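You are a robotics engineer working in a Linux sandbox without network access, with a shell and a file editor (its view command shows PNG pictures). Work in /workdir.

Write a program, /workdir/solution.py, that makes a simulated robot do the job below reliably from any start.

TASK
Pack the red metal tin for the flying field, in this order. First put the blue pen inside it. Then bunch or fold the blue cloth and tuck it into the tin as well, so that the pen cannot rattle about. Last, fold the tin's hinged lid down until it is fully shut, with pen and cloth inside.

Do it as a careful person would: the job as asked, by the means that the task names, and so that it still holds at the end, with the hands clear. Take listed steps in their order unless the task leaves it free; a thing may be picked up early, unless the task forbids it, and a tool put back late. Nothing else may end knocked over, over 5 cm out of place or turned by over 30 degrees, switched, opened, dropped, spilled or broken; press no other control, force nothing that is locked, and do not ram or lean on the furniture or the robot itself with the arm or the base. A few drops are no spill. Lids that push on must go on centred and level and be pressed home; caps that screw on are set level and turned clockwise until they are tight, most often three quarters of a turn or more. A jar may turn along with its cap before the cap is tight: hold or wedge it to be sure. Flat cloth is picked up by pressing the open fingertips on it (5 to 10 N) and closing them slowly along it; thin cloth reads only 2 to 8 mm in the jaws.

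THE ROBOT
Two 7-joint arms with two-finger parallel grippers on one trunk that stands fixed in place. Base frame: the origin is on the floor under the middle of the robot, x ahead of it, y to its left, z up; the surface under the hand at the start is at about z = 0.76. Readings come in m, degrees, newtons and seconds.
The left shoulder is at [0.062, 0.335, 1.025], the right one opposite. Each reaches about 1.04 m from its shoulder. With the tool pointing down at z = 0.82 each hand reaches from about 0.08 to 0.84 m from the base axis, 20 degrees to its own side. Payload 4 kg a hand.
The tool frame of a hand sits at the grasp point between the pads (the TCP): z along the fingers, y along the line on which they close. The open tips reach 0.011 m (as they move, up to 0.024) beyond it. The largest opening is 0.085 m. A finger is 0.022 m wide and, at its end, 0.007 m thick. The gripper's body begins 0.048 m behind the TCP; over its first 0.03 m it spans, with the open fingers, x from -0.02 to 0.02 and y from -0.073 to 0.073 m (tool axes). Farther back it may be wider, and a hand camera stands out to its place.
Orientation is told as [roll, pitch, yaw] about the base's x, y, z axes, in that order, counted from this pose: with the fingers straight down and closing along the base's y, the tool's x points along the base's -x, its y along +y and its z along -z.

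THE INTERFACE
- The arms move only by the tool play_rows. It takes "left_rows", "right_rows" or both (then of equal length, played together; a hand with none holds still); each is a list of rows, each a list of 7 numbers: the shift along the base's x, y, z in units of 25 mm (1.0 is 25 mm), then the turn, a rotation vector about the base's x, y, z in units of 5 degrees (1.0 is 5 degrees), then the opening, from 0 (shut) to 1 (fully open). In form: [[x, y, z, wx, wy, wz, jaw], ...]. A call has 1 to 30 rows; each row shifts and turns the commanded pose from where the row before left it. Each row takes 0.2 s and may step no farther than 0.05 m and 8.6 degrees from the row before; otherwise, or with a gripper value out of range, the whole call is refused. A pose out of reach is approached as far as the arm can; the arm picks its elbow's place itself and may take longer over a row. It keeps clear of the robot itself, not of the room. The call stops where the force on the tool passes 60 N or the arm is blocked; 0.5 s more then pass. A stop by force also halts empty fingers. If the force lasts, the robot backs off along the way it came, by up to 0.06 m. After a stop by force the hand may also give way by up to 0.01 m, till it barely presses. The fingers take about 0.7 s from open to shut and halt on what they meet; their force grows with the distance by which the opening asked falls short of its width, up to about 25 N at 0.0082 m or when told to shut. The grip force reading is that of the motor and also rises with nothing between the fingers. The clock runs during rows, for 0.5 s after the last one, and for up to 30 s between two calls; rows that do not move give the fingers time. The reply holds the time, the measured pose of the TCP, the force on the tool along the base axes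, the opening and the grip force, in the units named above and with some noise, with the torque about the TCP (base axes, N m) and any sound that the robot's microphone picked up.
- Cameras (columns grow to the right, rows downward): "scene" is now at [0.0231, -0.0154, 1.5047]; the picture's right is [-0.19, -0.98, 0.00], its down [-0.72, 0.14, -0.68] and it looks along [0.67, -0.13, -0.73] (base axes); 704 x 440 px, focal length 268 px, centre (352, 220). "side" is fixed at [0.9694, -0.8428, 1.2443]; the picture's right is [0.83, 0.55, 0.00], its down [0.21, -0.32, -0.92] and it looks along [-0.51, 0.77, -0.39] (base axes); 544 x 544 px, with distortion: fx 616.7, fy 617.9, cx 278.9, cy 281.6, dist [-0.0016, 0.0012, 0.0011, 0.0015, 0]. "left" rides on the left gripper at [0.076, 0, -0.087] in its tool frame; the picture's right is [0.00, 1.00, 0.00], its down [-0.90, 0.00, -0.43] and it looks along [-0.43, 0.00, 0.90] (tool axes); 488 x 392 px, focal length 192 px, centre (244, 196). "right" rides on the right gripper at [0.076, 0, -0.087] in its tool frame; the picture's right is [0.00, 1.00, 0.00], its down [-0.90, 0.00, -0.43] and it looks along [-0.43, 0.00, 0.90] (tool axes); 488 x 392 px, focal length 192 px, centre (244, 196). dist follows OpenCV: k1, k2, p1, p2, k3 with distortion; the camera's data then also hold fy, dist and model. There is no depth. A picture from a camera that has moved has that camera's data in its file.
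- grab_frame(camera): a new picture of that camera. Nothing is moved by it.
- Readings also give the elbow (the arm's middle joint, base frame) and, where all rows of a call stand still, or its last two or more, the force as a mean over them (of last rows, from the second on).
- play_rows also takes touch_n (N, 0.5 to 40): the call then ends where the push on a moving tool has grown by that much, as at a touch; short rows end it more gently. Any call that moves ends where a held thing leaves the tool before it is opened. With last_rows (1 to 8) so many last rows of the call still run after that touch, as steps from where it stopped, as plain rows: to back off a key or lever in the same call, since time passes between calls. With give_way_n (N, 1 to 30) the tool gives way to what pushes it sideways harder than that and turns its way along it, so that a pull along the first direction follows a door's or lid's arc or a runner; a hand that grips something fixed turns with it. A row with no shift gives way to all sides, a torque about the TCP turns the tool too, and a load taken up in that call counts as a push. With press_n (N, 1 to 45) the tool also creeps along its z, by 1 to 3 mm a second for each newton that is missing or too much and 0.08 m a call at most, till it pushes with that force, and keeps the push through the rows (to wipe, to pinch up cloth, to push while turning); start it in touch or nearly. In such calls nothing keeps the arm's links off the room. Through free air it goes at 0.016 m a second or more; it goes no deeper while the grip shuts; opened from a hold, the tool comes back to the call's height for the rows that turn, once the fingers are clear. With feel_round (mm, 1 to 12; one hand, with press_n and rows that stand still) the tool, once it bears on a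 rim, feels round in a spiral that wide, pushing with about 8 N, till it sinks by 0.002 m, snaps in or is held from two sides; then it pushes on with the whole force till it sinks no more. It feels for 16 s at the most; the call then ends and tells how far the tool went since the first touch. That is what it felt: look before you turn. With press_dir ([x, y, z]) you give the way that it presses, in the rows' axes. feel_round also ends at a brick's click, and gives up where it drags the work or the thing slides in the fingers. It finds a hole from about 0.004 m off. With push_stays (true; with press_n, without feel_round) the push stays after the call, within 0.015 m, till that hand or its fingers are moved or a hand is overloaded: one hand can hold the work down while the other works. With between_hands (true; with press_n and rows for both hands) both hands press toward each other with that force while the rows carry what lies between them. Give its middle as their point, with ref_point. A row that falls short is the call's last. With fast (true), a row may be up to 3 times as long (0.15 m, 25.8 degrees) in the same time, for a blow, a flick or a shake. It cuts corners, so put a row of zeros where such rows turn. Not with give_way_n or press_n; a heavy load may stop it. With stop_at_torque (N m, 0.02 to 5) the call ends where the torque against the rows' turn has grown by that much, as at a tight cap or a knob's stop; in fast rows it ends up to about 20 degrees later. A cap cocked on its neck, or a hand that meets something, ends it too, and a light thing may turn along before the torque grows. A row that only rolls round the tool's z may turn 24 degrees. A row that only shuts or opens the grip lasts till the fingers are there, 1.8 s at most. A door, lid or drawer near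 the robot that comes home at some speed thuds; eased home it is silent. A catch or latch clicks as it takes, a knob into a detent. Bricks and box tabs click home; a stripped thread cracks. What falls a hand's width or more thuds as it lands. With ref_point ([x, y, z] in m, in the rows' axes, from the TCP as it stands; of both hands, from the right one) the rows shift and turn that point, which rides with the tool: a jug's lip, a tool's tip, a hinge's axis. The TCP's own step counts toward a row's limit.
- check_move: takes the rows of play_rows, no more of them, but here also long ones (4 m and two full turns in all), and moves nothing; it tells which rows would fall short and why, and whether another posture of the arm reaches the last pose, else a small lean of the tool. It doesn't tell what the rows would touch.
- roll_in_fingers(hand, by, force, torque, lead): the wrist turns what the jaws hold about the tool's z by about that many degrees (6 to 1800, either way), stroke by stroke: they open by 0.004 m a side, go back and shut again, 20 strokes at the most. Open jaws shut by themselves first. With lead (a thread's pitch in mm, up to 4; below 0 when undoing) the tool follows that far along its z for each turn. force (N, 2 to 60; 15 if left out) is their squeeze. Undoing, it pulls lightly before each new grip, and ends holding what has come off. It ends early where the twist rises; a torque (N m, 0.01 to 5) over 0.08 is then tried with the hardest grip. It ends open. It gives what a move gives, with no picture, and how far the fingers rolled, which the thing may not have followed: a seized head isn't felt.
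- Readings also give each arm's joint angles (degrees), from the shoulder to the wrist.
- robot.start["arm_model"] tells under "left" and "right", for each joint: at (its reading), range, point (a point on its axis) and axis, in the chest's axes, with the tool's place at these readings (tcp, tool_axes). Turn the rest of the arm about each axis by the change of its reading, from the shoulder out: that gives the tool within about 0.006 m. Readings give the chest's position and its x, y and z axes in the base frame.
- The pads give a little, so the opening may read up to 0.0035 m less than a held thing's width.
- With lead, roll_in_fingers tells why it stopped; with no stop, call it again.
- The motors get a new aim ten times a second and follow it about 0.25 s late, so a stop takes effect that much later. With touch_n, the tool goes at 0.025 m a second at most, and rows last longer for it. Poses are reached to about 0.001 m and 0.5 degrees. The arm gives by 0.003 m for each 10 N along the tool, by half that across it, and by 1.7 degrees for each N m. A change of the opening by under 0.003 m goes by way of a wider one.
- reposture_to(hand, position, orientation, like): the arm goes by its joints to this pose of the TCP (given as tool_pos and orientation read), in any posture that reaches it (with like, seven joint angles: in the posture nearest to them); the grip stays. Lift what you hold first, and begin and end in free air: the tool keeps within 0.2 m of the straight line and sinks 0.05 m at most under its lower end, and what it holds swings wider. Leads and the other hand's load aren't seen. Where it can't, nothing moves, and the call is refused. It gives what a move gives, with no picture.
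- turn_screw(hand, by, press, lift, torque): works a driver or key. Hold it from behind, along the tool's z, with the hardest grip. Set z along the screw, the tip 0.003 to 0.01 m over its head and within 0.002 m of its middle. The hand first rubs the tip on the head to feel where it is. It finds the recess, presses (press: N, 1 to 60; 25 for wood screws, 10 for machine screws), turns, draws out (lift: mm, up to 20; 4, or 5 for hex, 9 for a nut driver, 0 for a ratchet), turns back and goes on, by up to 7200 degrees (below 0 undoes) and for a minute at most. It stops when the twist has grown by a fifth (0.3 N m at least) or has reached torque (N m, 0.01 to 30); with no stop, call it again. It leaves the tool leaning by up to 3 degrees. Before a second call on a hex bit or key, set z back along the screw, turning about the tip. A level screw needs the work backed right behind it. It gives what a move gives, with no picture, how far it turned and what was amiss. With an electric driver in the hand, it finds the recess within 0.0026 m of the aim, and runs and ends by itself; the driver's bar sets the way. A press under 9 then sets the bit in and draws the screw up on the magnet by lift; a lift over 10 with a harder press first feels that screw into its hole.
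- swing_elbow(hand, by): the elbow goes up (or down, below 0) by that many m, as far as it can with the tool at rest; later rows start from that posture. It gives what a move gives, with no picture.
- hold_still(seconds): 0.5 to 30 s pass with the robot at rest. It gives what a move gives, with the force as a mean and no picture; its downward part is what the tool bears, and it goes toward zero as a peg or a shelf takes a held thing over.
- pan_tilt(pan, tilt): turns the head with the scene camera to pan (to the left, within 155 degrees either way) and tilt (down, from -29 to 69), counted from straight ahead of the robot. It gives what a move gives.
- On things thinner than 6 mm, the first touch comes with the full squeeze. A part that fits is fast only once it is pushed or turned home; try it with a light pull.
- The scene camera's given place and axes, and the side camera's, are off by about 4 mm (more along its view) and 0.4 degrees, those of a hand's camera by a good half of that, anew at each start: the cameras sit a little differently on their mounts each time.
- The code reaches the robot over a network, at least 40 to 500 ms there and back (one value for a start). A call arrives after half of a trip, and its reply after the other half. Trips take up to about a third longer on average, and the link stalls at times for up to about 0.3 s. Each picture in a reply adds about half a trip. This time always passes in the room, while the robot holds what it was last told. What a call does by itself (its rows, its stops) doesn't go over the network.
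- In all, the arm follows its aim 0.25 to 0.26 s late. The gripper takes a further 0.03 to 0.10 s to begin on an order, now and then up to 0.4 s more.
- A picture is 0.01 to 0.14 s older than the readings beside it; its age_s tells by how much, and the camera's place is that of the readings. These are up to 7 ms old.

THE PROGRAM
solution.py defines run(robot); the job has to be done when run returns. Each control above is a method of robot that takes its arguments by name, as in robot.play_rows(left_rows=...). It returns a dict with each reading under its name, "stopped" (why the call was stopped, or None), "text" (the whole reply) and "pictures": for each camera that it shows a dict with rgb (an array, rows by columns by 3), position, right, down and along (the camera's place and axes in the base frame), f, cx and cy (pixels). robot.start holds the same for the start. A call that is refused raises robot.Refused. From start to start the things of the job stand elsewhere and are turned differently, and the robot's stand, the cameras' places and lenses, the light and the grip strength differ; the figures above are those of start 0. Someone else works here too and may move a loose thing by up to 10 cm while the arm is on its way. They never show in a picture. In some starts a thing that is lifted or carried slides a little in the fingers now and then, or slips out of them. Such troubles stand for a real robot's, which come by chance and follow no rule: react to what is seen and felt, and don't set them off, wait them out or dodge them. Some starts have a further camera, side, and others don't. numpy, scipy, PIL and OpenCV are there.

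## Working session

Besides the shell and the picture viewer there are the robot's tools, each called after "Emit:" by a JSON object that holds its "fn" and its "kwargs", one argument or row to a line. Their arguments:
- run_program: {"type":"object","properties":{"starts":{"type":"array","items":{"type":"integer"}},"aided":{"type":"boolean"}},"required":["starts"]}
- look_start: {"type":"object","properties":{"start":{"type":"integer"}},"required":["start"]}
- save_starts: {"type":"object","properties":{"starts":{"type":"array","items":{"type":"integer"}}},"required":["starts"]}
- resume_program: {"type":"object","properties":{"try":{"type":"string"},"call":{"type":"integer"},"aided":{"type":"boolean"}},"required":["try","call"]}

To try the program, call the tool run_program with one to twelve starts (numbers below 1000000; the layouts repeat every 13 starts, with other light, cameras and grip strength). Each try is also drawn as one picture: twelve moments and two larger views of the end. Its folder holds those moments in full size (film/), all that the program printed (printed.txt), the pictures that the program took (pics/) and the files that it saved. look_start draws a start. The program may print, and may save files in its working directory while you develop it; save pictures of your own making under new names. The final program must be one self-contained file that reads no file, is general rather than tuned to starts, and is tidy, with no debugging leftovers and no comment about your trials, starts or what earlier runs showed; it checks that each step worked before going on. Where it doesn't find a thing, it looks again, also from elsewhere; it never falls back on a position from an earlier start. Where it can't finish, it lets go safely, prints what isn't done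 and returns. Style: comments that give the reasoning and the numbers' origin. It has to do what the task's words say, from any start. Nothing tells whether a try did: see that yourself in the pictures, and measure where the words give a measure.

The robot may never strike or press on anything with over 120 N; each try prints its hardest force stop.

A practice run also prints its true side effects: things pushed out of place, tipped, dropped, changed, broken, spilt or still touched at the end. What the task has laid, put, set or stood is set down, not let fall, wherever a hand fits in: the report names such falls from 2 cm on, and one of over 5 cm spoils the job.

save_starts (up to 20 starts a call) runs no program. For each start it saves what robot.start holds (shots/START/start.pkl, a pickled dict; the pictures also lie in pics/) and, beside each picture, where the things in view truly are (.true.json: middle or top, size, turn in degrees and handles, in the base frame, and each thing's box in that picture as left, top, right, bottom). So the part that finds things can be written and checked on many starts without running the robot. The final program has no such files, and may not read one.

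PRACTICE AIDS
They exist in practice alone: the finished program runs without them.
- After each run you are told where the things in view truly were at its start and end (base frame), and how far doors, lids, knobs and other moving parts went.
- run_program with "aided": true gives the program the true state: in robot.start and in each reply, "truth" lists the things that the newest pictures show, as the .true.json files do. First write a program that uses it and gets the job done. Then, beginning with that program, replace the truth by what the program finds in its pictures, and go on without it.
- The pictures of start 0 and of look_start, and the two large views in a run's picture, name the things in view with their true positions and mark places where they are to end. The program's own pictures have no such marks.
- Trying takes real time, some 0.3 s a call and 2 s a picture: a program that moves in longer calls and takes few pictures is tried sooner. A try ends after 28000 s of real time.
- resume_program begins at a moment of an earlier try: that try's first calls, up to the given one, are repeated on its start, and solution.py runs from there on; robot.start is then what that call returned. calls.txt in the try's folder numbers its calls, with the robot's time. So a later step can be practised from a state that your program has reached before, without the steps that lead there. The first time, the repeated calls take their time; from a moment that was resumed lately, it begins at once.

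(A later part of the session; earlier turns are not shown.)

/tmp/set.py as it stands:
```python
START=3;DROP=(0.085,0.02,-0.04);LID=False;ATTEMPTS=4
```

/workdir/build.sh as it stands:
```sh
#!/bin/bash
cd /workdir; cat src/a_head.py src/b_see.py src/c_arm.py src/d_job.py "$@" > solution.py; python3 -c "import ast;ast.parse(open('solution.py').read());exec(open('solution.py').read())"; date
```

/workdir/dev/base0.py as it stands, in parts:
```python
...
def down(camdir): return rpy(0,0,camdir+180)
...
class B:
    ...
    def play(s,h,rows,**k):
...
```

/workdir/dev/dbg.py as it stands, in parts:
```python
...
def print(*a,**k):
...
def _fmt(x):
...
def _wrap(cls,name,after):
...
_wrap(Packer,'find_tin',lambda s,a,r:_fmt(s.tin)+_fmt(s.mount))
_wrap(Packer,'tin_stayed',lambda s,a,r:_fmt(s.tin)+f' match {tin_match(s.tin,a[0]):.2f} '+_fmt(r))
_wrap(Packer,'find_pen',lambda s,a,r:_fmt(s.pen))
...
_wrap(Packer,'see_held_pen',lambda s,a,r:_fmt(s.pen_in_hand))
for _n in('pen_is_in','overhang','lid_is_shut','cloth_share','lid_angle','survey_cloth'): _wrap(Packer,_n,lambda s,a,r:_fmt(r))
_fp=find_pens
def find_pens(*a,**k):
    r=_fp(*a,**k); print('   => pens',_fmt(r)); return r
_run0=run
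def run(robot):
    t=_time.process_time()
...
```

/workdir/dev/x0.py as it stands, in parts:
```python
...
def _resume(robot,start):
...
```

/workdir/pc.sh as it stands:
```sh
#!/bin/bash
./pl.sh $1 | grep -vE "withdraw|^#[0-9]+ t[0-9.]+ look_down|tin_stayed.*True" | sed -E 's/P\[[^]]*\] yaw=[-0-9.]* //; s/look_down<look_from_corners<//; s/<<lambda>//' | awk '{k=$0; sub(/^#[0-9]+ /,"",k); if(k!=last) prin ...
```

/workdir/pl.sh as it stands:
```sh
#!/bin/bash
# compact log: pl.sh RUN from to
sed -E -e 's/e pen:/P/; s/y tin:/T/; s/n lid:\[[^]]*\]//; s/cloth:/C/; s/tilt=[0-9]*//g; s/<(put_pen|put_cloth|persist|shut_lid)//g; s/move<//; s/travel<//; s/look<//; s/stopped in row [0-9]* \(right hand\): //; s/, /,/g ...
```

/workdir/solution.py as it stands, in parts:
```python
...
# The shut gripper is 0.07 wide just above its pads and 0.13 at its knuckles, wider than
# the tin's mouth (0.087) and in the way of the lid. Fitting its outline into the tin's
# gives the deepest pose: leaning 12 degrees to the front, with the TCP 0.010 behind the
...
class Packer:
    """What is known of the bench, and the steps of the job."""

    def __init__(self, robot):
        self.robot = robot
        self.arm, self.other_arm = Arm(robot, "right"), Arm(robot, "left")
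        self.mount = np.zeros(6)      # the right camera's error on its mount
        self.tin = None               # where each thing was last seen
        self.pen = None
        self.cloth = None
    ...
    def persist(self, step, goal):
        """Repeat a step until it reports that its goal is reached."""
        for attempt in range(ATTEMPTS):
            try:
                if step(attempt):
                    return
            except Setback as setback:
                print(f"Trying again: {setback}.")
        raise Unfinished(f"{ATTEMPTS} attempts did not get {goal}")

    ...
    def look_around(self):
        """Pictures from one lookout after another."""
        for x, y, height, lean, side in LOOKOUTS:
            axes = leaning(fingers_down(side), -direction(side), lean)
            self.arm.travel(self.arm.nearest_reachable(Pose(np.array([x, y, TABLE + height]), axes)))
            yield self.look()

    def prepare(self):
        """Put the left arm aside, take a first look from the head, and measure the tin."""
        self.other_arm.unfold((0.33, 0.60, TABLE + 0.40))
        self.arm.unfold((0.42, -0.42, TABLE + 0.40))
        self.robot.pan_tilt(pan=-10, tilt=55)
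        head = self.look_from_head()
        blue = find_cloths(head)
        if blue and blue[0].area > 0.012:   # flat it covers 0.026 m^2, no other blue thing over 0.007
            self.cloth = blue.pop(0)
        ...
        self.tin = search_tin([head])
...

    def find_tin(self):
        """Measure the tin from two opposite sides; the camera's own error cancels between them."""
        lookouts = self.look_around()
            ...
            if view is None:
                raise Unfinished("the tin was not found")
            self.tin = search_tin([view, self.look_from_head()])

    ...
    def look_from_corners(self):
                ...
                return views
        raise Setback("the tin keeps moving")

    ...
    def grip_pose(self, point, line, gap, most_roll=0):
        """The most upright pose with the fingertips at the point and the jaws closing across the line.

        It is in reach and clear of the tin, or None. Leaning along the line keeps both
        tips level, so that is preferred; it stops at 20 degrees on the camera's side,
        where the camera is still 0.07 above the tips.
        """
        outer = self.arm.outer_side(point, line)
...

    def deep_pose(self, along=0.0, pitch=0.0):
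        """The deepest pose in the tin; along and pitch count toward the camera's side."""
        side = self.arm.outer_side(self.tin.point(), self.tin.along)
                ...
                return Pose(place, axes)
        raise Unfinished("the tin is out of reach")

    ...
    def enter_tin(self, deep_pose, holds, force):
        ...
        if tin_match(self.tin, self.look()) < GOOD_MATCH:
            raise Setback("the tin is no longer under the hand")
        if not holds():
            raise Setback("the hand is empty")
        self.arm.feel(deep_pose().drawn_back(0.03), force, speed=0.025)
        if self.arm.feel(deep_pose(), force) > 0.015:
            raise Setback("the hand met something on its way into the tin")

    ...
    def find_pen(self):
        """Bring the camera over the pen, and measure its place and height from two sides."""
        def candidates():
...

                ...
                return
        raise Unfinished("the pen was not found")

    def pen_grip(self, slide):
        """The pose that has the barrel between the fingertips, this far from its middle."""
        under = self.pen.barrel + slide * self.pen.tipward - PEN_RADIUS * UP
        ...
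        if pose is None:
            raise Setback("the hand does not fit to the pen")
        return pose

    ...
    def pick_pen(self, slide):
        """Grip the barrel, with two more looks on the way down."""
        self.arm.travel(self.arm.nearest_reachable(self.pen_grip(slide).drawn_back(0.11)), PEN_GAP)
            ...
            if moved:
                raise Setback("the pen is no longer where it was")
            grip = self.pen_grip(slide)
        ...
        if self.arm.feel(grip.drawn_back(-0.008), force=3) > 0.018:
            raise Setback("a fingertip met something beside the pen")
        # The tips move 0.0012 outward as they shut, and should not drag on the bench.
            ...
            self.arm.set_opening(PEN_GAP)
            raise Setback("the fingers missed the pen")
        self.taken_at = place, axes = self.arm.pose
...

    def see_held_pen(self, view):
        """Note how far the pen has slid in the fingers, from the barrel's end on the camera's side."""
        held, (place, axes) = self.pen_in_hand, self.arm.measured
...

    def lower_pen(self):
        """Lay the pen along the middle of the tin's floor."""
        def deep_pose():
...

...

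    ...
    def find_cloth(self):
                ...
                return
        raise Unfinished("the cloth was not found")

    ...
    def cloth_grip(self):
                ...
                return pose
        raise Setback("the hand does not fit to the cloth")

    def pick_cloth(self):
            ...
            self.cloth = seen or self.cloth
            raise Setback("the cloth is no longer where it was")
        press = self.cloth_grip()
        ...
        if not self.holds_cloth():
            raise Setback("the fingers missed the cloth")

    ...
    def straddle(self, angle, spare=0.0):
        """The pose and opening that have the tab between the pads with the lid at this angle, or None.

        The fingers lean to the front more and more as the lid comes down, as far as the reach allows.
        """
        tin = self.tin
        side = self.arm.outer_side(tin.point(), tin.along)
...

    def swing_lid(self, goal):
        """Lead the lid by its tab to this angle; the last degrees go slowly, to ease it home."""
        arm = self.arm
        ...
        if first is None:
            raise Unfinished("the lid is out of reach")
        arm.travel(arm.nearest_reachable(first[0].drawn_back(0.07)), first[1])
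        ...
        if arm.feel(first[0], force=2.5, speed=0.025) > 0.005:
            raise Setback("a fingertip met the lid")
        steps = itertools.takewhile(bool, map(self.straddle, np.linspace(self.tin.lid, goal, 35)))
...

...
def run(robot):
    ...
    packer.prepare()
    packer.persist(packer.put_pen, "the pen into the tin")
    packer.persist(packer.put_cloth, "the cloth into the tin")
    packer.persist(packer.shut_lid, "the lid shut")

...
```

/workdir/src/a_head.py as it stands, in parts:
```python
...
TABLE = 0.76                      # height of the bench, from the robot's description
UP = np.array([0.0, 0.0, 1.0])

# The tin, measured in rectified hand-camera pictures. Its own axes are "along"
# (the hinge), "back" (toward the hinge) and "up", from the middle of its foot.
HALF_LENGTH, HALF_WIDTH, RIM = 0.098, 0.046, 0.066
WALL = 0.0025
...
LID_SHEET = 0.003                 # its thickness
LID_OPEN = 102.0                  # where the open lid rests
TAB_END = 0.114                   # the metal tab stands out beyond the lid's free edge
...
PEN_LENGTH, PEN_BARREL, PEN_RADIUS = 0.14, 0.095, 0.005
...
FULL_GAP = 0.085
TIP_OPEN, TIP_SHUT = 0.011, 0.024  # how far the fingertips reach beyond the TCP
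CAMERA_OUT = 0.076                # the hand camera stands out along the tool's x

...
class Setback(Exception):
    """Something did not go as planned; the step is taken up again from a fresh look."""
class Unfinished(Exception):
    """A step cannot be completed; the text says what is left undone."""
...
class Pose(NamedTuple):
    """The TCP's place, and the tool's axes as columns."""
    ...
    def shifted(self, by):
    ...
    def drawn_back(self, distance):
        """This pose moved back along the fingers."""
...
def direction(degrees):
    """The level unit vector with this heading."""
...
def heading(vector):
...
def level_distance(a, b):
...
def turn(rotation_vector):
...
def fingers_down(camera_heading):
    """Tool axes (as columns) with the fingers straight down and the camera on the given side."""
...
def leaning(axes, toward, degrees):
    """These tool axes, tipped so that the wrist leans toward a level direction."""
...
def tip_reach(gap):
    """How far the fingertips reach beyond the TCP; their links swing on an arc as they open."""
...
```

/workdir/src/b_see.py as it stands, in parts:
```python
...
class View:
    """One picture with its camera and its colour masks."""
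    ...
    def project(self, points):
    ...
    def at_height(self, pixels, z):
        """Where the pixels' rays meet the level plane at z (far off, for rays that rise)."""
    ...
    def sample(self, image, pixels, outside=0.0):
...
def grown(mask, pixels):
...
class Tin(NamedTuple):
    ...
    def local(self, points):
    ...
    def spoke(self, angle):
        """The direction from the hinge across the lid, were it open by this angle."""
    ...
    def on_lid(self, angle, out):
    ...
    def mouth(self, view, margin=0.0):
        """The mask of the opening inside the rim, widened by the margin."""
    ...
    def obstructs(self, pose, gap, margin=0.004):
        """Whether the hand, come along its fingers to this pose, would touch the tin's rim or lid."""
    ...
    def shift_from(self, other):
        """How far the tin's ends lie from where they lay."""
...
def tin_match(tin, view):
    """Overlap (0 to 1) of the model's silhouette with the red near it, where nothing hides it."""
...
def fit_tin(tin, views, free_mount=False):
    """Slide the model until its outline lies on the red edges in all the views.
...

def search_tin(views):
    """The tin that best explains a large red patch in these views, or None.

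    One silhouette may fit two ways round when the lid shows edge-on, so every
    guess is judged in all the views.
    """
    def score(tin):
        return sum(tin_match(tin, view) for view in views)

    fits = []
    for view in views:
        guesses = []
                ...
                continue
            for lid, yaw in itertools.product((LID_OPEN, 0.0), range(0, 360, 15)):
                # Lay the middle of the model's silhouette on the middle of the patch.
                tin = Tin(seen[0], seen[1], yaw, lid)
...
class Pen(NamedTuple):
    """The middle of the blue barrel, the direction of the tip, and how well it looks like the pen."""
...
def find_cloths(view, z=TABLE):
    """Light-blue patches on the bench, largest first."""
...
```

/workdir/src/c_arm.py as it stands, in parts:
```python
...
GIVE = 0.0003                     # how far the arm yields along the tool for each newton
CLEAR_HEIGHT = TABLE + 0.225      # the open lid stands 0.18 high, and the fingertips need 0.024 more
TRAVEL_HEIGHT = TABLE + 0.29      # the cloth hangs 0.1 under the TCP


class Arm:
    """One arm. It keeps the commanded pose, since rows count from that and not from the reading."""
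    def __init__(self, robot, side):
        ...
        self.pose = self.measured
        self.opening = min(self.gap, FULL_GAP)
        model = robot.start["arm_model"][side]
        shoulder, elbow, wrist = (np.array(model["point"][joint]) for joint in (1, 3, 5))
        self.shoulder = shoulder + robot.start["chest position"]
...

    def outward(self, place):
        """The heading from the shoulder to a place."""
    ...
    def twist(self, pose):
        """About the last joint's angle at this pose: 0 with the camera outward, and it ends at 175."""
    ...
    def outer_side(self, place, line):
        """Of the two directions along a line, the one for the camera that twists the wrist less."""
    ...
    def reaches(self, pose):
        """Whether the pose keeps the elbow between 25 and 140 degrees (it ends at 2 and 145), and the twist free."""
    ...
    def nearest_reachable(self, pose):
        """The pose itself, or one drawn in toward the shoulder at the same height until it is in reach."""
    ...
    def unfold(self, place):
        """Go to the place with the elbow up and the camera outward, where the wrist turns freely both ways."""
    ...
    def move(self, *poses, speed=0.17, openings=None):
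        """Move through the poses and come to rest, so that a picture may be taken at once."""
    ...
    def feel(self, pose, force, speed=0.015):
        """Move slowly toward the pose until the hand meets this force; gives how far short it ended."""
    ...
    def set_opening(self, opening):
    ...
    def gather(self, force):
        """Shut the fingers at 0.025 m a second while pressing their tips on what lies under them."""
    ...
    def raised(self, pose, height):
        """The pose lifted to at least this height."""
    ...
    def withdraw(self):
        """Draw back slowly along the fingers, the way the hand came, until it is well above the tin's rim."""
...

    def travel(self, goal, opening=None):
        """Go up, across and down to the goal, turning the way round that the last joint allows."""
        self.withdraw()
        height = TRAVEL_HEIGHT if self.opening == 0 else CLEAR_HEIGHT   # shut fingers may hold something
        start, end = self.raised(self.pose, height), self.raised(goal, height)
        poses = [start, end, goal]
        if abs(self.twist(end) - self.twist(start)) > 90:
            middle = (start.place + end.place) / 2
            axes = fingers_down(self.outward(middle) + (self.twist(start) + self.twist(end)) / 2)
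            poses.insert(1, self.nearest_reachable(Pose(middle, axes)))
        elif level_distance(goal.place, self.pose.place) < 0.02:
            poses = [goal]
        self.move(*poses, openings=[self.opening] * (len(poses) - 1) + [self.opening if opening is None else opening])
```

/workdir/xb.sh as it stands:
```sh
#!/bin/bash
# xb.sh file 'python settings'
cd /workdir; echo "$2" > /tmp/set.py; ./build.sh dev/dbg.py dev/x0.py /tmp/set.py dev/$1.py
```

View /workdir/v/a.png

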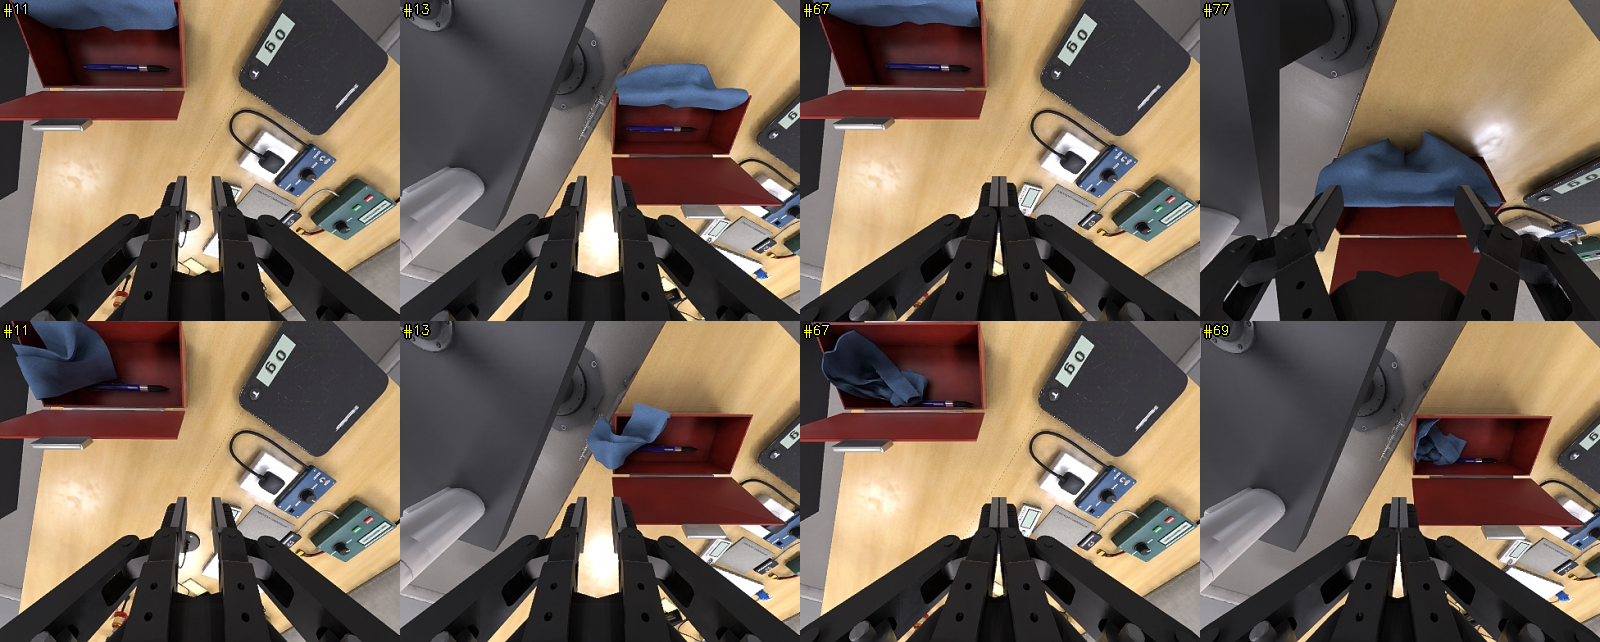

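```bash
cd /workdir && python3 - <<'E'
p='src/b_see.py'; s=open(p).read()
s=s.replace('''def search_tin(views):
    """The tin that best explains a large red patch in these views, or None.

    One silhouette may fit two ways round when the lid shows edge-on, so every
    guess is judged in all the views.
    """
    def score(tin):
        return sum(tin_match(tin, view) for view in views)

    fits = []
''','''def search_tin(views, last=None):
    """The tin that best explains a large red patch in these views, or None.

    One silhouette may fit two ways round when the lid shows edge-on, so every guess is
    judged in all the views. A shut tin always does, so it is taken to face as it last did.
    """
    def score(tin):
        return sum(tin_match(tin, view) for view in views)

    shapes = [(yaw, LID_OPEN) for yaw in range(0, 360, 15)]
    if last is not None:
        shapes += [(last.yaw + turned, 0.0) for turned in range(-45, 46, 15)]
    fits = []
''')
s=s.replace("            for lid, yaw in itertools.product((LID_OPEN, 0.0), range(0, 360, 15)):\n","            for yaw, lid in shapes:\n")
s+='''def cloth_share(tin, views):
    """How much of the tin's mouth shows cloth; all of the cloth fills a quarter to a half of it."""
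    return np.mean([(view.bluish & ~view.pen)[tin.mouth(view)].mean() for view in views])


def cloth_on_rim(tin, views, margin):
    """The longest stretch of the rim, widened by the margin, that cloth covers in all the views.

    Gives points 0.004 apart, none if the rim is bare. Over the back wall the lid keeps the cloth in.
    """
    along, back = HALF_LENGTH + margin, HALF_WIDTH + margin
    corners = [tin.point(*corner, RIM) for corner in ((-along, back), (-along, -back), (along, -back), (along, back))]
    stretches = [[]]
    for start, end in zip(corners, corners[1:]):
        points = np.linspace(start, end, round(level_distance(start, end) / 0.004))
        covered = np.all([view.sample(view.cloth, view.project(points)) > 0.5 for view in views], axis=0)
        for is_covered, stretch in itertools.groupby(range(len(points)), key=covered.__getitem__):
            if is_covered:
                stretches.append(list(points[list(stretch)]))
    return max(stretches, key=len)


'''
open(p,'w').write(s)

p='src/c_arm.py'; s=open(p).read()
s=s.replace('''CLEAR_HEIGHT = TABLE + 0.225      # the open lid stands 0.18 high, and the fingertips need 0.024 more
TRAVEL_HEIGHT = TABLE + 0.29      # the cloth hangs 0.1 under the TCP
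''','''CLEAR_HEIGHT = TABLE + 0.225      # the open lid stands 0.18 high, and the fingertips need 0.024 more
''')
s=s.replace('''        self.opening = min(self.gap, FULL_GAP)
''','''        self.opening = min(self.gap, FULL_GAP)
        self.hang = 0.0               # how far the load may hang under the fingertips
''')
s=s[:s.index("    def travel(self, goal")]+'''    def travel(self, goal, opening=None):
        """Go as near to the goal as the reach allows: straight if it lies in line with the fingers, else over the top.

        Large turns go by way of the camera pointing outward, since the last joint cannot go all round.
        """
        goal = self.nearest_reachable(goal)
        opening = self.opening if opening is None else opening
        off_line = np.linalg.norm(np.cross(goal.place - self.pose.place, self.pose.axes[:, 2]))
        if off_line < 0.025 and Rotation.from_matrix(goal.axes @ self.pose.axes.T).magnitude() < math.radians(20):
            self.move(goal, speed=0.09, openings=[opening])
            return
        self.withdraw()
        start, end = (self.raised(pose, CLEAR_HEIGHT + self.hang) for pose in (self.pose, goal))
        poses = [start, end, goal]
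        if abs(self.twist(end) - self.twist(start)) > 90:
            middle = (start.place + end.place) / 2
            axes = fingers_down(self.outward(middle) + (self.twist(start) + self.twist(end)) / 2)
            poses.insert(1, self.nearest_reachable(Pose(middle, axes)))
        self.move(*poses, openings=[self.opening] * (len(poses) - 1) + [opening])


'''
open(p,'w').write(s)
E
cat > src/d_job.py <<'E'
# ---------------------------------------------------------------- the job

ATTEMPTS = 8
GOOD_MATCH = 0.75                 # a true fit of the tin overlaps its red by 0.83 to 0.98

# The shut gripper is 0.07 wide just above its pads and 0.13 at its knuckles, wider than
# the tin's mouth (0.087) and in the way of the lid. Fitting its outline into the tin's
# gives the deepest pose: leaning 12 degrees to the front, with the TCP 0.010 behind the
# middle and 0.041 above the bench, which leaves the tips 0.014 above the tin's floor.
TIN_LEAN, DEEP_BACK, DEEP_UP = 12.0, 0.010, 0.041
RELEASE_GAP = 0.018               # frees the pen or the cloth, and still fits through the mouth
PEN_GAP = 0.026                   # 0.008 to spare on each side of the pen, and slim among clutter
PINCH_GAP = 0.05                  # both tips land on an end wall (0.092), or on the tin's floor

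# The lid is led by its tab, which lies loosely between the pads: the back pad tips it over,
# and the front pad then bears it, so that one has little play. The fingers reach TAB_INSET
# past the tab's end (it stands out 0.018). To get under the tab of the level lid they lean
# LID_LEAN to the front; at more than LID_SLANT to the lid the tab would slide off the pad.
TAB_INSET, TAB_THICKNESS, FRONT_PLAY, BACK_PLAY = 0.015, 0.004, 0.002, 0.012
LID_LEAN, LID_SLANT = 35.0, 70.0

# Places to look from, as (x, y, height above the bench, lean toward the shoulder, camera's
# side counted from straight ahead). The first two cover the near and the far half of the
# bench; the others see it from elsewhere.
LOOKOUTS = ((0.38, -0.20, 0.36, 0, 0), (0.58, -0.28, 0.30, 15, 0), (0.40, 0.05, 0.33, 0, 0),
            (0.38, -0.50, 0.33, 0, 0), (0.56, -0.50, 0.30, 15, 0), (0.52, -0.05, 0.30, 20, 20),
            (0.48, -0.35, 0.36, 0, 90), (0.48, -0.10, 0.36, 0, -60))


class Packer:
    """What is known of the bench, and the steps of the job."""

    def __init__(self, robot):
        self.robot = robot
        self.arm, self.other_arm = Arm(robot, "right"), Arm(robot, "left")
        self.mount = np.zeros(6)      # the right camera's error on its mount
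        self.tin = None               # the tin as last measured
        self.pen = None               # the pen as last measured
        self.pen_near = None          # where to look first for the pen, and for the cloth
        self.cloth_near = None
        self.other_blue = []          # light-blue things that are not the cloth
        self.pen_in_hand = None       # the pen in the tool's axes, once it has been gripped
        self.cloth_taken = False
        self.taken_at = None          # the pose in which the last thing was picked up
        self.lid_blocked = False      # the lid came down but did not shut cleanly

    def persist(self, step, goal):
        """Repeat a step until it reports that its goal is reached."""
        for attempt in range(ATTEMPTS):
            try:
                if step(attempt):
                    return
            except Setback as setback:
                print(f"Trying again: {setback}.")
        raise Unfinished(f"{ATTEMPTS} attempts did not get {goal}")

    # ------------------------------------------------------------ looking

    def look(self):
        return View(self.robot.grab_frame(camera="right")["pictures"]["right"], self.arm.gap, self.mount)

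    def look_from_head(self):
        return View(self.robot.grab_frame(camera="scene")["pictures"]["scene"])

    def look_down(self, place, camera_heading, height=TABLE + 0.29, lean=0.0):
        """A picture from over the place; leaning the wrist away from the camera makes it look farther ahead."""
        side = direction(camera_heading)
        axes = leaning(fingers_down(camera_heading), -side, lean)
        # The fingers leave the picture free from 20 degrees ahead of their line to 25 behind it.
        eye = np.r_[place[:2], height + CAMERA_UP] + 0.03 * side
        self.arm.travel(Pose(eye - axes @ [CAMERA_OUT, 0, -CAMERA_UP], axes))
        return self.look()

    def look_around(self):
        """Pictures from one lookout after another."""
        for x, y, height, lean, side in LOOKOUTS:
            axes = leaning(fingers_down(side), -direction(side), lean)
            self.arm.travel(Pose(np.array([x, y, TABLE + height]), axes))
            yield self.look()

    def prepare(self):
        """Put the left arm aside, take a first look from the head, and measure the tin."""
        self.other_arm.unfold((0.33, 0.60, TABLE + 0.40))
        self.arm.unfold((0.42, -0.42, TABLE + 0.40))
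        self.robot.pan_tilt(pan=-10, tilt=55)
        head = self.look_from_head()
        blue = find_cloths(head)
        if blue and blue[0].area > 0.012:   # flat it covers 0.026 m^2, no other blue thing over 0.007
            self.cloth_near = blue.pop(0).middle
        self.other_blue = [patch.middle for patch in blue]
        self.pen_near = next((pen.barrel for pen in find_pens(head)), None)
        self.tin = search_tin([head])
        self.find_tin()

    def find_tin(self):
        """Measure the tin from two opposite sides; the camera's own error cancels between them."""
        lookouts, rough = self.look_around(), self.tin
        while True:
            if rough is not None:
                middle = rough.point()
                sides = (90, -90) if self.arm.twist(self.arm.pose) > 0 else (-90, 90)
                views = [self.look_down(middle, self.arm.outward(middle) + side) for side in sides]
                tin = search_tin(views, self.tin)
                if tin is not None and level_distance(tin.point(), middle) < 0.12:
                    tin, mount = fit_tin(tin, views, free_mount=True)
                    if min(tin_match(tin, view) for view in views) > GOOD_MATCH:
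                        self.tin, self.mount = tin, mount
                        return
            view = next(lookouts, None)
            if view is None:
                raise Unfinished("the tin was not found")
            rough = search_tin([view, self.look_from_head()], self.tin)

    def refit_tin(self, *views):
        """The tin as new pictures show it, or None if they do not show it near where it was."""
        tin = fit_tin(self.tin, views)[0]
        stayed = min(tin_match(tin, view) for view in views) > GOOD_MATCH and tin.shift_from(self.tin) < 0.012
        return tin if stayed else None

    def watch_tin(self, take_views):
        """Views of the tin; if it has been moved, it is found again and they are taken anew."""
        for _ in range(ATTEMPTS):
            views = take_views()
            tin = self.refit_tin(*views)
            if tin is not None:
                self.tin = tin
                return views
            self.find_tin()
        raise Setback("the tin keeps moving")

    def hover_over_tin(self, deep_pose):
        """Stand above deep_pose(), just clear of the lid, and give the view from there."""
        def take_view():
            self.arm.travel(deep_pose().drawn_back(0.19))
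            return [self.look()]
        return self.watch_tin(take_view)[0]

    def look_from_corners(self):
        """Two slanting views from opposite corners of the tin; between them they show its rim from all sides."""
        def take_views():
            side = self.arm.outer_side(self.tin.point(), self.tin.back)
            # Standing 0.05 aside at 0.25 above the rim, the camera is leant 11 degrees to face the tin.
            return [self.look_down(self.tin.point(0.12 * sign) + (0.05 * sign - 0.03) * side, heading(side),
                                   CLEAR_HEIGHT + 0.015, lean=-11 * sign) for sign in (-1, 1)]
        return self.watch_tin(take_views)

    # ------------------------------------------------------------ poses

    def grip_pose(self, point, line, gap, most_roll=0):
        """The most upright pose with the fingertips at the point and the jaws closing across the line.

        It is in reach and clear of the tin, or None. Leaning along the line keeps both
        tips level, so that is preferred; it stops at 20 degrees on the camera's side,
        where the camera is still 0.07 above the tips.
        """
        outer = self.arm.outer_side(point, line)
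        options = itertools.product((1, -1), range(-40, 21, 4), range(-most_roll, most_roll + 1, 4))
        for flip, pitch, roll in sorted(options, key=lambda o: 10 * (o[0] < 0) + abs(o[1]) + 3 * abs(o[2])):
            side = flip * outer
            axes = leaning(leaning(fingers_down(heading(side)), side, pitch), np.cross(UP, side), roll)
            pose = Pose(point, axes).drawn_back(tip_reach(gap))
            if self.arm.reaches(pose) and not self.tin.obstructs(pose, gap):
                return pose
        return None

    def deep_pose(self, along=0.0, pitch=0.0):
        """The deepest pose in the tin; along and pitch count toward the camera's side."""
        side = self.arm.outer_side(self.tin.point(), self.tin.along)
        place = self.tin.point(0, DEEP_BACK, DEEP_UP) + along * side
        # For a tin at the edge of reach, the wrist leans in along the tin's length as well.
        for less in (0, 10, 20, 30):
            axes = leaning(leaning(fingers_down(heading(side)), side, pitch - less), -self.tin.back, TIN_LEAN)
            if self.arm.reaches(Pose(place, axes)):
                return Pose(place, axes)
        raise Unfinished("the tin is out of reach")

    def set_into_tin(self, deep_pose, force):
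        """From the hover, go down into the tin, with a last look from just above its rim, and let go there."""
        self.arm.travel(deep_pose().drawn_back(0.11))
        if self.refit_tin(self.look()) is None:
            raise Setback("the tin is no longer under the hand")
        if not self.arm.holds():
            raise Setback("the hand is empty")
        self.arm.feel(deep_pose().drawn_back(0.03), force, speed=0.025)
        if self.arm.feel(deep_pose(), force) > 0.015:
            raise Setback("the hand met something on its way into the tin")
        self.arm.set_opening(RELEASE_GAP)
        self.arm.hang = 0.0

    # ------------------------------------------------------------ the pen

    def find_pen(self):
        """Bring the camera over the pen, and measure its place and height from two sides."""
        def candidates():
            if self.pen_near is not None:
                yield self.pen_near
            for view in self.look_around():
                yield from (pen.barrel for pen in find_pens(view)[:2])

        for place in candidates():
            outward = self.arm.outward(place)
            eyes, rays = [], []
            for aside in (0.05, -0.05):
                # Standing back and leaning 15 degrees lets the camera see to the far side of the bench.
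                view = self.look_down(place - 0.08 * direction(outward) + aside * direction(outward + 90),
                                      outward, CLEAR_HEIGHT + 0.02, lean=15)
                pen = next((pen for pen in find_pens(view) if pen.likeness > 0.3), None)
                if pen is None:
                    break
                place = pen.barrel
                eyes.append(view.eye)
                rays.append(pen.barrel - view.eye)
            else:
                shares = np.linalg.lstsq(np.column_stack([rays[0], -rays[1]]), eyes[1] - eyes[0], rcond=None)[0]
                z = (eyes[0] + shares[0] * rays[0])[2]
                # The two rays give the height to about 0.004; only a clear rise counts as lying on something.
                z = z if TABLE + 0.013 < z < TABLE + 0.1 else TABLE + PEN_RADIUS
                self.pen = next(iter(find_pens(view, z)), pen)
                self.pen_near = self.pen.barrel
                return
        raise Unfinished("the pen was not found")

    def pen_grip(self, slide):
        """The pose that has the barrel between the fingertips, this far from its middle."""
        under = self.pen.barrel + slide * self.pen.tipward - PEN_RADIUS * UP
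        pose = self.grip_pose(under, self.pen.tipward, PEN_GAP, most_roll=24)
        if pose is None:
            raise Setback("the hand does not fit to the pen")
        return pose

    def pick_pen(self, slide):
        """Grip the barrel, with two more looks on the way down."""
        for distance in (0.11, 0.045):
            self.arm.travel(self.pen_grip(slide).drawn_back(distance), PEN_GAP)
            seen = next(iter(find_pens(self.look(), self.pen.barrel[2])), None)
            if seen is None or level_distance(seen.barrel, self.pen.barrel) > 0.015:
                raise Setback("the pen is no longer where it was")
            self.pen = seen
        grip = self.pen_grip(slide)
        self.arm.travel(grip.drawn_back(0.02))
        if self.arm.feel(grip.drawn_back(-0.008), force=3) > 0.018:
            raise Setback("a fingertip met something beside the pen")
        # The tips move 0.0012 outward as they shut, and should not drag on the bench.
        self.arm.move(self.arm.pose.shifted(0.0015 * UP))
        self.arm.set_opening(0.0)
        if not 0.005 < self.arm.gap < 0.014:   # the barrel reads 0.010
            self.arm.set_opening(PEN_GAP)
            raise Setback("the fingers missed the pen")
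        self.taken_at = place, axes = self.arm.pose
        self.pen_in_hand = Pen((self.pen.barrel - place) @ axes, self.pen.tipward @ axes, 1.0)
        self.arm.hang = 0.02
        self.arm.move(self.arm.pose.drawn_back(0.03), speed=0.05)

    def see_held_pen(self, view):
        """Note how far the pen has slid in the fingers, from the barrel's end on the camera's side."""
        held, (place, axes) = self.pen_in_hand, self.arm.measured
        outward = held.tipward * math.copysign(1, held.tipward[0])
        steps = np.arange(0.0, PEN_BARREL, 0.001)
        line = place + (held.barrel + steps[:, None] * outward) @ axes.T
        blue = view.sample(grown(view.pen, 3), view.project(line)) > 0.5
        if blue.any():
            slid = steps[blue].max() - 0.002 - PEN_BARREL / 2   # growing the mask adds 0.002
            self.pen_in_hand = held._replace(barrel=held.barrel + slid * outward)

    def lower_pen(self):
        """Lay the pen along the middle of the tin's floor."""
        def deep_pose():
            # Tip down by 8 degrees, so that the pen's long end is at the floor when it is let go.
            held = self.pen_in_hand
            droop = math.degrees(math.asin(held.tipward[2]))
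            return self.deep_pose(-held.middle[0], np.clip(math.copysign(1, held.tipward[0]) * (8 - droop), -20, 20))

        self.see_held_pen(self.hover_over_tin(deep_pose))
        self.set_into_tin(deep_pose, force=2.5)

    def pen_shows_in_tin(self, view):
        """Whether the barrel is seen lying on the tin's floor, where it has room for 35 degrees of turn."""
        for pen in find_pens(view, TABLE + WALL + PEN_RADIUS):
            along, back, _ = np.abs(self.tin.local(pen.barrel))
            if along < HALF_LENGTH - 0.035 and back < HALF_WIDTH and abs(pen.tipward @ self.tin.along) > 0.75:
                return True
        return False

    def put_pen(self, attempt):
        """One round: unless the pen is seen in the tin, take it from where it is and lay it in."""
        if not self.arm.holds():
            if self.pen_in_hand is not None:
                self.pen_near, self.pen_in_hand = self.arm.pose.place, None   # it left the hand about here
                if self.pen_shows_in_tin(self.hover_over_tin(self.deep_pose)):
                    return True
            self.find_pen()
            if self.pen_shows_in_tin(self.look()):
                return True
            # After two misses, something may be in the fingertips' way.
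            self.pick_pen(slide=(0.0, 0.0, 0.02, -0.015)[attempt % 4])
        self.lower_pen()
        return False

    # ------------------------------------------------------------ the cloth

    def cloth_in(self, view):
        return next((patch for patch in find_cloths(view)
                     if all(level_distance(patch.middle, other) > 0.06 for other in self.other_blue)), None)

    def find_cloth(self):
        """The cloth as seen from straight above."""
        def candidates():
            if self.cloth_near is not None:
                yield self.cloth_near
            yield from (cloth.middle for cloth in map(self.cloth_in, self.look_around()) if cloth is not None)

        for place in candidates():
            for _ in range(3):   # a patch at the picture's edge is followed until all of it shows
                cloth = self.cloth_in(self.look_down(place, self.arm.outward(place)))
                if cloth is None:
                    break
                if cloth.whole or level_distance(cloth.middle, place) < 0.02:
                    self.cloth_near = cloth.middle
                    return cloth
                place = cloth.middle
        raise Unfinished("the cloth was not found")

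    def first_grip(self, points, lines, gap):
        """The grip for the first of the points, and then of the lines, that the hand fits to."""
        for point, line in itertools.product(points, lines):
            pose = self.grip_pose(point, line, gap)
            if pose is not None:
                return pose
        raise Setback("the hand does not fit to the cloth")

    def gather_cloth(self, grip, gap):
        """Press the open fingertips on the cloth with 7 N, shut them along it, and lift it a little."""
        self.arm.travel(grip.drawn_back(0.02), gap)
        self.arm.feel(grip.drawn_back(-0.012), force=4)
        self.arm.gather(force=7)
        self.taken_at, self.cloth_taken = self.arm.pose, True
        self.arm.hang = 0.09          # 0.06 if held by its middle, more if not
        self.arm.move(self.arm.pose.drawn_back(0.05), speed=0.05)
        if not self.arm.holds():
            raise Setback("the fingers missed the cloth")

    def pick_cloth(self):
        """Gather the cloth on the bench: at its middle and across its length, which bunches it into a roll."""
        def grip_on(cloth):
            away = direction(heading(cloth.middle - self.tin.point()))
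            return self.first_grip([cloth.middle + by * away for by in (0, 0.015, 0.03, 0.045)],
                                   [turn(by * UP) @ cloth.lengthwise for by in (0, 20, -20, 45, -45, 90)], FULL_GAP)

        cloth = self.find_cloth()
        self.arm.travel(grip_on(cloth).drawn_back(0.12), FULL_GAP)
        seen = self.cloth_in(self.look())
        if seen is None or level_distance(seen.middle, cloth.middle) > 0.04:
            raise Setback("the cloth is no longer where it was")
        self.gather_cloth(grip_on(seen if seen.whole else cloth), FULL_GAP)

    def pick_cloth_from_rim(self, stretch):
        """Gather the cloth along the rim, the one firm thing under a part that hangs out."""
        along, back, _ = self.tin.local(np.mean(stretch, axis=0))
        if abs(along) / HALF_LENGTH > abs(back) / HALF_WIDTH:
            # On an end wall the hand has to keep toward the front, away from the lid.
            places = [(math.copysign(HALF_LENGTH, along), np.clip(back, -0.015, most)) for most in (0.015, 0, -0.015)]
            across = self.tin.along
        else:
            places, across = [(np.clip(along, -0.065, 0.065), -HALF_WIDTH)], self.tin.back
        points = [self.tin.point(*place, RIM + 0.005) for place in places]
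        self.gather_cloth(self.first_grip(points, [across], PINCH_GAP), PINCH_GAP)

    def pick_cloth_from_tin(self, view):
        """Gather the cloth on the tin's floor; closing along the tin's length, the jaws cannot take the pen."""
        pixels = np.argwhere(self.tin.mouth(view) & view.bluish & ~view.pen)[:, ::-1]
        along, back, _ = self.tin.local(view.at_height(pixels.mean(0), TABLE + 0.02))
        points = [self.tin.point(along * share, np.clip(back, -0.018, 0.018), WALL) for share in (1, 0.7, 0.4, 0)]
        self.gather_cloth(self.first_grip(points, [self.tin.back], PINCH_GAP), PINCH_GAP)

    def put_cloth(self, attempt):
        """One round: unless the cloth is seen packed over the pen, take it from where it is and push it in."""
        if not self.cloth_taken:
            self.pick_cloth()
        elif not self.arm.holds():
            self.cloth_near, self.arm.hang = self.arm.pose.place, 0.0   # it left the hand about here
            views = self.look_from_corners()
            stretch = cloth_on_rim(self.tin, views, margin=-WALL / 2)
            if cloth_share(self.tin, views) < 0.1:
                self.pick_cloth()
            elif stretch:
                self.pick_cloth_from_rim(stretch)
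            elif attempt < ATTEMPTS / 2 and all(map(self.pen_shows_in_tin, views)):
                self.pick_cloth_from_tin(views[0])
            else:
                return True
        self.hover_over_tin(self.deep_pose)
        self.set_into_tin(self.deep_pose, force=4)
        return False

    # ------------------------------------------------------------ the lid

    def straddle(self, angle, spare=0.0):
        """The pose and opening that have the tab between the pads with the lid at this angle, or None.

        The fingers lean to the front more and more as the lid comes down, as far as the
        reach allows. The spare opening goes to the front pad.
        """
        tin = self.tin
        side = self.arm.outer_side(tin.point(), tin.along)
        for lean in LID_LEAN * (1 - angle / 90) + np.array(sorted(range(-45, 46), key=abs)):
            slant = math.radians(90 - lean - angle)
            if abs(slant) > math.radians(LID_SLANT):
                continue
            # The pads' places across the jaws, counted from the end of the tab's underside.
            aslant = TAB_INSET * math.tan(slant)
            front = min(aslant, 0) - FRONT_PLAY - spare
            back = max(aslant, 0) + TAB_THICKNESS / math.cos(slant) + BACK_PLAY
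            axes = leaning(fingers_down(heading(side)), -tin.back, lean)
            tips = tin.on_lid(angle, TAB_END) + TAB_INSET * axes[:, 2] + (front + back) / 2 * tin.spoke(180 - lean)
            pose = Pose(tips, axes).drawn_back(tip_reach(back - front))
            if self.arm.reaches(pose):
                return pose, back - front
        return None

    def swing_lid(self, goal):
        """Lead the lid by its tab to this angle; the last degrees go slowly, to ease it home."""
        arm = self.arm
        first = self.straddle(self.tin.lid, spare=0.01)
        if first is None:
            raise Unfinished("the lid is out of reach")
        arm.travel(first[0].drawn_back(0.07), first[1])
        if self.refit_tin(self.look()) is None:
            raise Setback("the tin is no longer under the hand")
        if arm.feel(first[0], force=2.5, speed=0.025) > 0.005:
            raise Setback("a fingertip met the lid")
        steps = itertools.takewhile(bool, map(self.straddle, np.linspace(self.tin.lid, goal, 35)))
        poses, openings = zip(first, *steps)
        arm.move(*poses[:-4] or poses, speed=0.04, openings=openings[:-4] or openings)
        arm.move(*poses[-4:], speed=0.008, openings=openings[-4:])
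        arm.set_opening(min(openings[-1] + 0.02, FULL_GAP))
        arm.move(arm.nearest_reachable(arm.pose.drawn_back(0.06)), speed=0.06)
        self.tin = self.tin._replace(lid=goal)

    def press_lid(self):
        """Press the lid home near its free edge, with 4 N."""
        press = self.first_grip([self.tin.point(0, -0.02, RIM + LID_SHEET + 0.005)], [self.tin.along], 0.0)
        self.arm.travel(press.drawn_back(0.025), 0.0)
        self.arm.feel(press.drawn_back(-0.01), force=4)

    def shut_lid(self, attempt):
        """One round: lead the lid down and press it; it is shut if it lies level and no cloth sticks out."""
        if self.lid_blocked:
            self.swing_lid(LID_OPEN)
            self.lid_blocked = False
            self.persist(self.put_cloth, "the cloth out from under the lid")
        elif attempt:
            self.find_tin()
        if self.tin.lid > 20:
            self.swing_lid(0.0)
        self.press_lid()
        views = self.look_from_corners()
        if abs(self.tin.lid) < 2 and not cloth_on_rim(self.tin, views, margin=0.004):   # the fit is good to 0.7 degrees
            return True
        self.lid_blocked = self.tin.lid <= 20
        return False

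    # ------------------------------------------------------------ the end

    def clear_hands(self):
        """Set down what is still held where it was taken, and leave the hand open above the bench."""
        if self.arm.holds() and self.taken_at is not None:
            self.arm.travel(self.taken_at.drawn_back(0.06))
            self.arm.feel(self.taken_at, force=3)
            self.arm.set_opening(PEN_GAP)
        self.arm.withdraw()
        self.arm.move(self.arm.raised(self.arm.pose, TABLE + 0.35), openings=[PEN_GAP])


def run(robot):
    packer = Packer(robot)
    to_do = [(packer.put_pen, "the pen into the tin"), (packer.put_cloth, "the cloth into the tin"),
             (packer.shut_lid, "the lid shut")]
    try:
        packer.prepare()
        while to_do:
            packer.persist(*to_do[0])
            to_do.pop(0)
        print("Done: the pen and the cloth are in the tin, and its lid is shut.")
    except (Unfinished, Setback, robot.Refused) as trouble:
        print(f"Not done: getting {', '.join(goal for _, goal in to_do)} ({trouble}).")
    try:
        packer.clear_hands()
    except (Setback, robot.Refused) as trouble:
        print(f"The hand could not be drawn clear ({trouble}).")
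E
python3 - <<'E'
p='/workdir/src/c_arm.py'; s=open(p).read()
s=s.replace('''    def outward(self, place):''','''    def holds(self):
        """Whether the shut fingers have something in them; empty they read 0.0001, with the cloth 0.002 or more."""
        return self.opening == 0 and self.gap > 0.0008

    def outward(self, place):''')
open(p,'w').write(s)
p='/workdir/src/a_head.py'; s=open(p).read()
s=s.replace("CAMERA_OUT = 0.076                # the hand camera stands out along the tool's x","CAMERA_OUT, CAMERA_UP = 0.076, 0.087   # the hand camera's place along the tool's x, and above the TCP")
open(p,'w').write(s)
p='/workdir/dev/dbg.py'; s=open(p).read()
s=s.replace("_wrap(Packer,'tin_stayed',lambda s,a,r:_fmt(s.tin)+f' match {tin_match(s.tin,a[0]):.2f} '+_fmt(r))","_wrap(Packer,'refit_tin',lambda s,a,r:_fmt(r)+' match '+' '.join('%.2f'%tin_match(r or s.tin,v) for v in a))")
s=s.replace("for _n in('pen_is_in',","for _n in('pen_shows_in_tin',")
s=s.replace("_run0=run\n","""_cs,_cr=cloth_share,cloth_on_rim
def cloth_share(*a):
    r=_cs(*a); print('   => share %.2f'%r); return r
def cloth_on_rim(tin,*a,**k):
    r=_cr(tin,*a,**k); print('   => on_rim',len(r),_fmt(tin.local(np.mean(r,0))) if r else ''); return r
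_run0=run
""")
open(p,'w').write(s)
E
cat > dev/x1.py <<'E'
def run(robot):
    P=_resume(robot,START); a=P.arm
    if DROP is not None:
        a.move(a.pose.shifted(DROP[0]*P.tin.along+DROP[1]*P.tin.back+DROP[2]*UP)); a.set_opening(0.02)
    P.cloth_taken=True
    here=a.pose; P.find_tin(); a.travel(here)
    if LID!='first': P.persist(P.put_cloth,'cloth')
    if LID: P.persist(P.shut_lid,'lid')
E
sed -i 's/tin_stayed\.\*True/refit_tin Tin|take_view/' pc.sh
./xb.sh x1 'START=3;DROP=(0.0,-0.02,-0.05);LID=True;ATTEMPTS=5'
```

```text
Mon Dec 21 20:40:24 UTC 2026
```

Emit:
{"fn": "resume_program", "kwargs": {
  "try": "009_start3",
  "call": 43,
  "aided": true
}}

```text
start 3: the program ran to its end; ended at 213 s after 47 calls; force stops 0; side effects: none; picture: runs/015_start3/film.png
truly, at the start (base frame, m): blue pen middle [0.808, -0.351, 0.765], turned -163.0 degrees; battery tin middle [0.373, 0.035, 0.793], turned -150.0 degrees; lint-free cloth middle [0.402, -0.427, 0.761]; battery tin lid middle [0.404, -0.019, 0.878], turned to 102.0 degrees (shut 0.0, open 102.0); usb supply plug middle [0.63, -0.24, 0.783], turned -90.0 degrees; third propeller nut middle [0.578, -0.555, 0.869], turned -90.0 degrees; third motor middle [0.578, -0.555, 0.834], turned to 0.0 degrees (shut 0.0, open 360.0); bench scale tare button middle [0.566, 0.116, 0.779], slid to -0.0 (shut 0.0, open 0.002); cell checker middle [0.675, -0.125, 0.77], turned -78.0 degrees; servo tester mains cord middle [0.644, 0.049, 0.77]; servo tester mains plug middle [0.685, 0.01, 0.785], turned -90.0 degrees; yellow note pad middle [0.741, -0.396, 0.763], turned 73.0 degrees; bench scale middle [0.645, 0.165, 0.769], turned -90.0 degrees
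truly, at the end (base frame, m): blue pen middle [0.383, 0.018, 0.768], turned -152.0 degrees; battery tin middle [0.374, 0.033, 0.793], turned -151.0 degrees; lint-free cloth middle [0.381, 0.032, 0.777]; battery tin lid middle [0.372, 0.037, 0.828], turned to -0.0 degrees (shut 0.0, open 102.0); bench scale tare button middle [0.566, 0.116, 0.779], slid to -0.0 (shut 0.0, open 0.002); servo tester mains cord middle [0.644, 0.049, 0.77]
truly, parts that move: battery tin lid turns from 0 (shut) to 102 (open) degrees: 102 at the start, -0 to 102 on the way, -0 at the end; third motor turns from 0 (shut) to 360 (open) degrees: 0 at the start, 0 to 0 on the way, 0 at the end; bench scale tare button slides from 0 (shut) to 2 (open) mm: -0 at the start, -0 to -0 on the way, -0 at the end; servo tester switch turns from -22 (shut) to 22 (open) degrees: -22 at the start, -22 to -22 on the way, -22 at the end; servo tester knob turns from 0 (shut) to 180 (open) degrees: 90 at the start, 90 to 90 on the way, 90 at the end; top drawer unit drawer slides from 0 (shut) to 455 (open) mm: 0 at the start, 0 to 0 on the way, 0 at the end
```

```bash
cd /workdir && ./pc.sh 015 5
```

```text
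#5 t108.6 set_opening r [0.3474,0.0761,0.9355] [12,0,-150] F [0.4,-0.4,0.3] g 0.0199 0 
#7 look_down<find_tin T[0.373,0.035,0.793] yaw=-150.0 now=102.0 C4,-53,51 -94,-28,43 -85,-54,60 85,-70,33 88,-34,35 top83
 => find_tin Tin(0.3730,0.0350,209.6,101.5)[ 0.0006 -0.0008 0.0049 -0.0837 -0.1843 -0.0629]
#10 t124.2 travel r [0.349,0.0753,0.9337] [12,0,-150] F [-0.2,0.4,0.5] g 0.0199 0 
 => on_rim 43 [ 0.0021 -0.0448 0.066 ]
 => share 0.22
#15 t134.2 gather_cloth<pick_cloth_from_rim r [0.3482,0.0732,0.8687] [0,0,-61] F [0.0,-0.1,0.2] g 0.05 0 
#16 t136.6 feel<gather_cloth<pick_cloth_from_rim r [0.349,0.0734,0.848] [0,0,-61] F [-0.9,0.0,0.6] g 0.05 0 TOUCH 
#17 t146.0 gather<gather_cloth<pick_cloth_from_rim r [0.3489,0.0744,0.8515] [0,0,-61] F [-0.1,0.0,7.4] g 0.0064 5 
#18 t147.8 gather_cloth<pick_cloth_from_rim r [0.3484,0.0727,0.8983] [0,0,-61] F [0.6,0.1,-0.1] g 0.0061 5 
#22 t155.8 set_into_tin r [0.3668,0.0445,0.9061] [12,0,-150] F [-0.6,-0.4,0.1] g 0.0035 31 
#23 set_into_tin T[0.373,0.035,0.793] yaw=-150.0 now=102.0 C-3,-4,97 -34,38,75 -42,-15,78 -1,-46,68 53,-16,125 top148
#24 t159.9 feel<set_into_tin r [0.3753,0.0312,0.8288] [12,0,-150] F [0.4,-0.1,0.1] g 0.0035 31 
#25 t162.8 feel<set_into_tin r [0.3778,0.0281,0.8023] [12,0,-150] F [-0.1,-0.5,1.8] g 0.0035 31 TOUCH 
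#26 t163.9 set_opening<set_into_tin r [0.3778,0.0269,0.8024] [12,0,-150] F [0.7,-0.4,-1.2] g 0.0183 0 
 => on_rim 0 
 => share 0.31
 => pens []
 => pen_shows_in_tin False
#32 t177.8 swing_lid r [0.4121,-0.0351,1.0137] [-4,0,-151] F [0.5,0.9,0.4] g 0.0295 0 
#33 swing_lid T[0.373,0.035,0.793] yaw=-150.0 now=102.0 C-6,4,17 -50,43,6 -38,-38,4 55,-12,16 46,42,14 top53
#34 t181.4 feel<swing_lid r [0.4098,-0.0308,0.9433] [-4,0,-150] F [-0.4,-0.1,0.7] g 0.0295 0 
#35 t187.9 swing_lid r [0.3494,0.076,0.8724] [28,0,-151] F [-0.2,0.5,-0.5] g 0.034 0 
#36 t189.6 swing_lid r [0.3481,0.078,0.8619] [30,0,-150] F [-0.4,1.9,-0.1] g 0.0368 1 
#37 t193.6 swing_lid r [0.348,0.0789,0.8396] [35,0,-151] F [0.6,0.7,-0.2] g 0.0423 0 thud
#38 t194.9 set_opening<swing_lid r [0.348,0.0789,0.8396] [35,0,-151] F [0.2,-0.3,0.3] g 0.0624 0 
#39 t196.7 swing_lid r [0.3312,0.1092,0.8886] [35,0,-151] F [-0.3,0.1,0.5] g 0.0624 0 
#41 t201.0 press_lid r [0.3646,0.0514,0.8799] [0,0,-151] F [-0.6,0.1,0.2] g 0.0 24 
#42 t203.9 feel<press_lid r [0.3639,0.05,0.8534] [0,0,-151] F [-1.3,-0.3,1.2] g 0.0 21 TOUCH 
 => on_rim 0 
```

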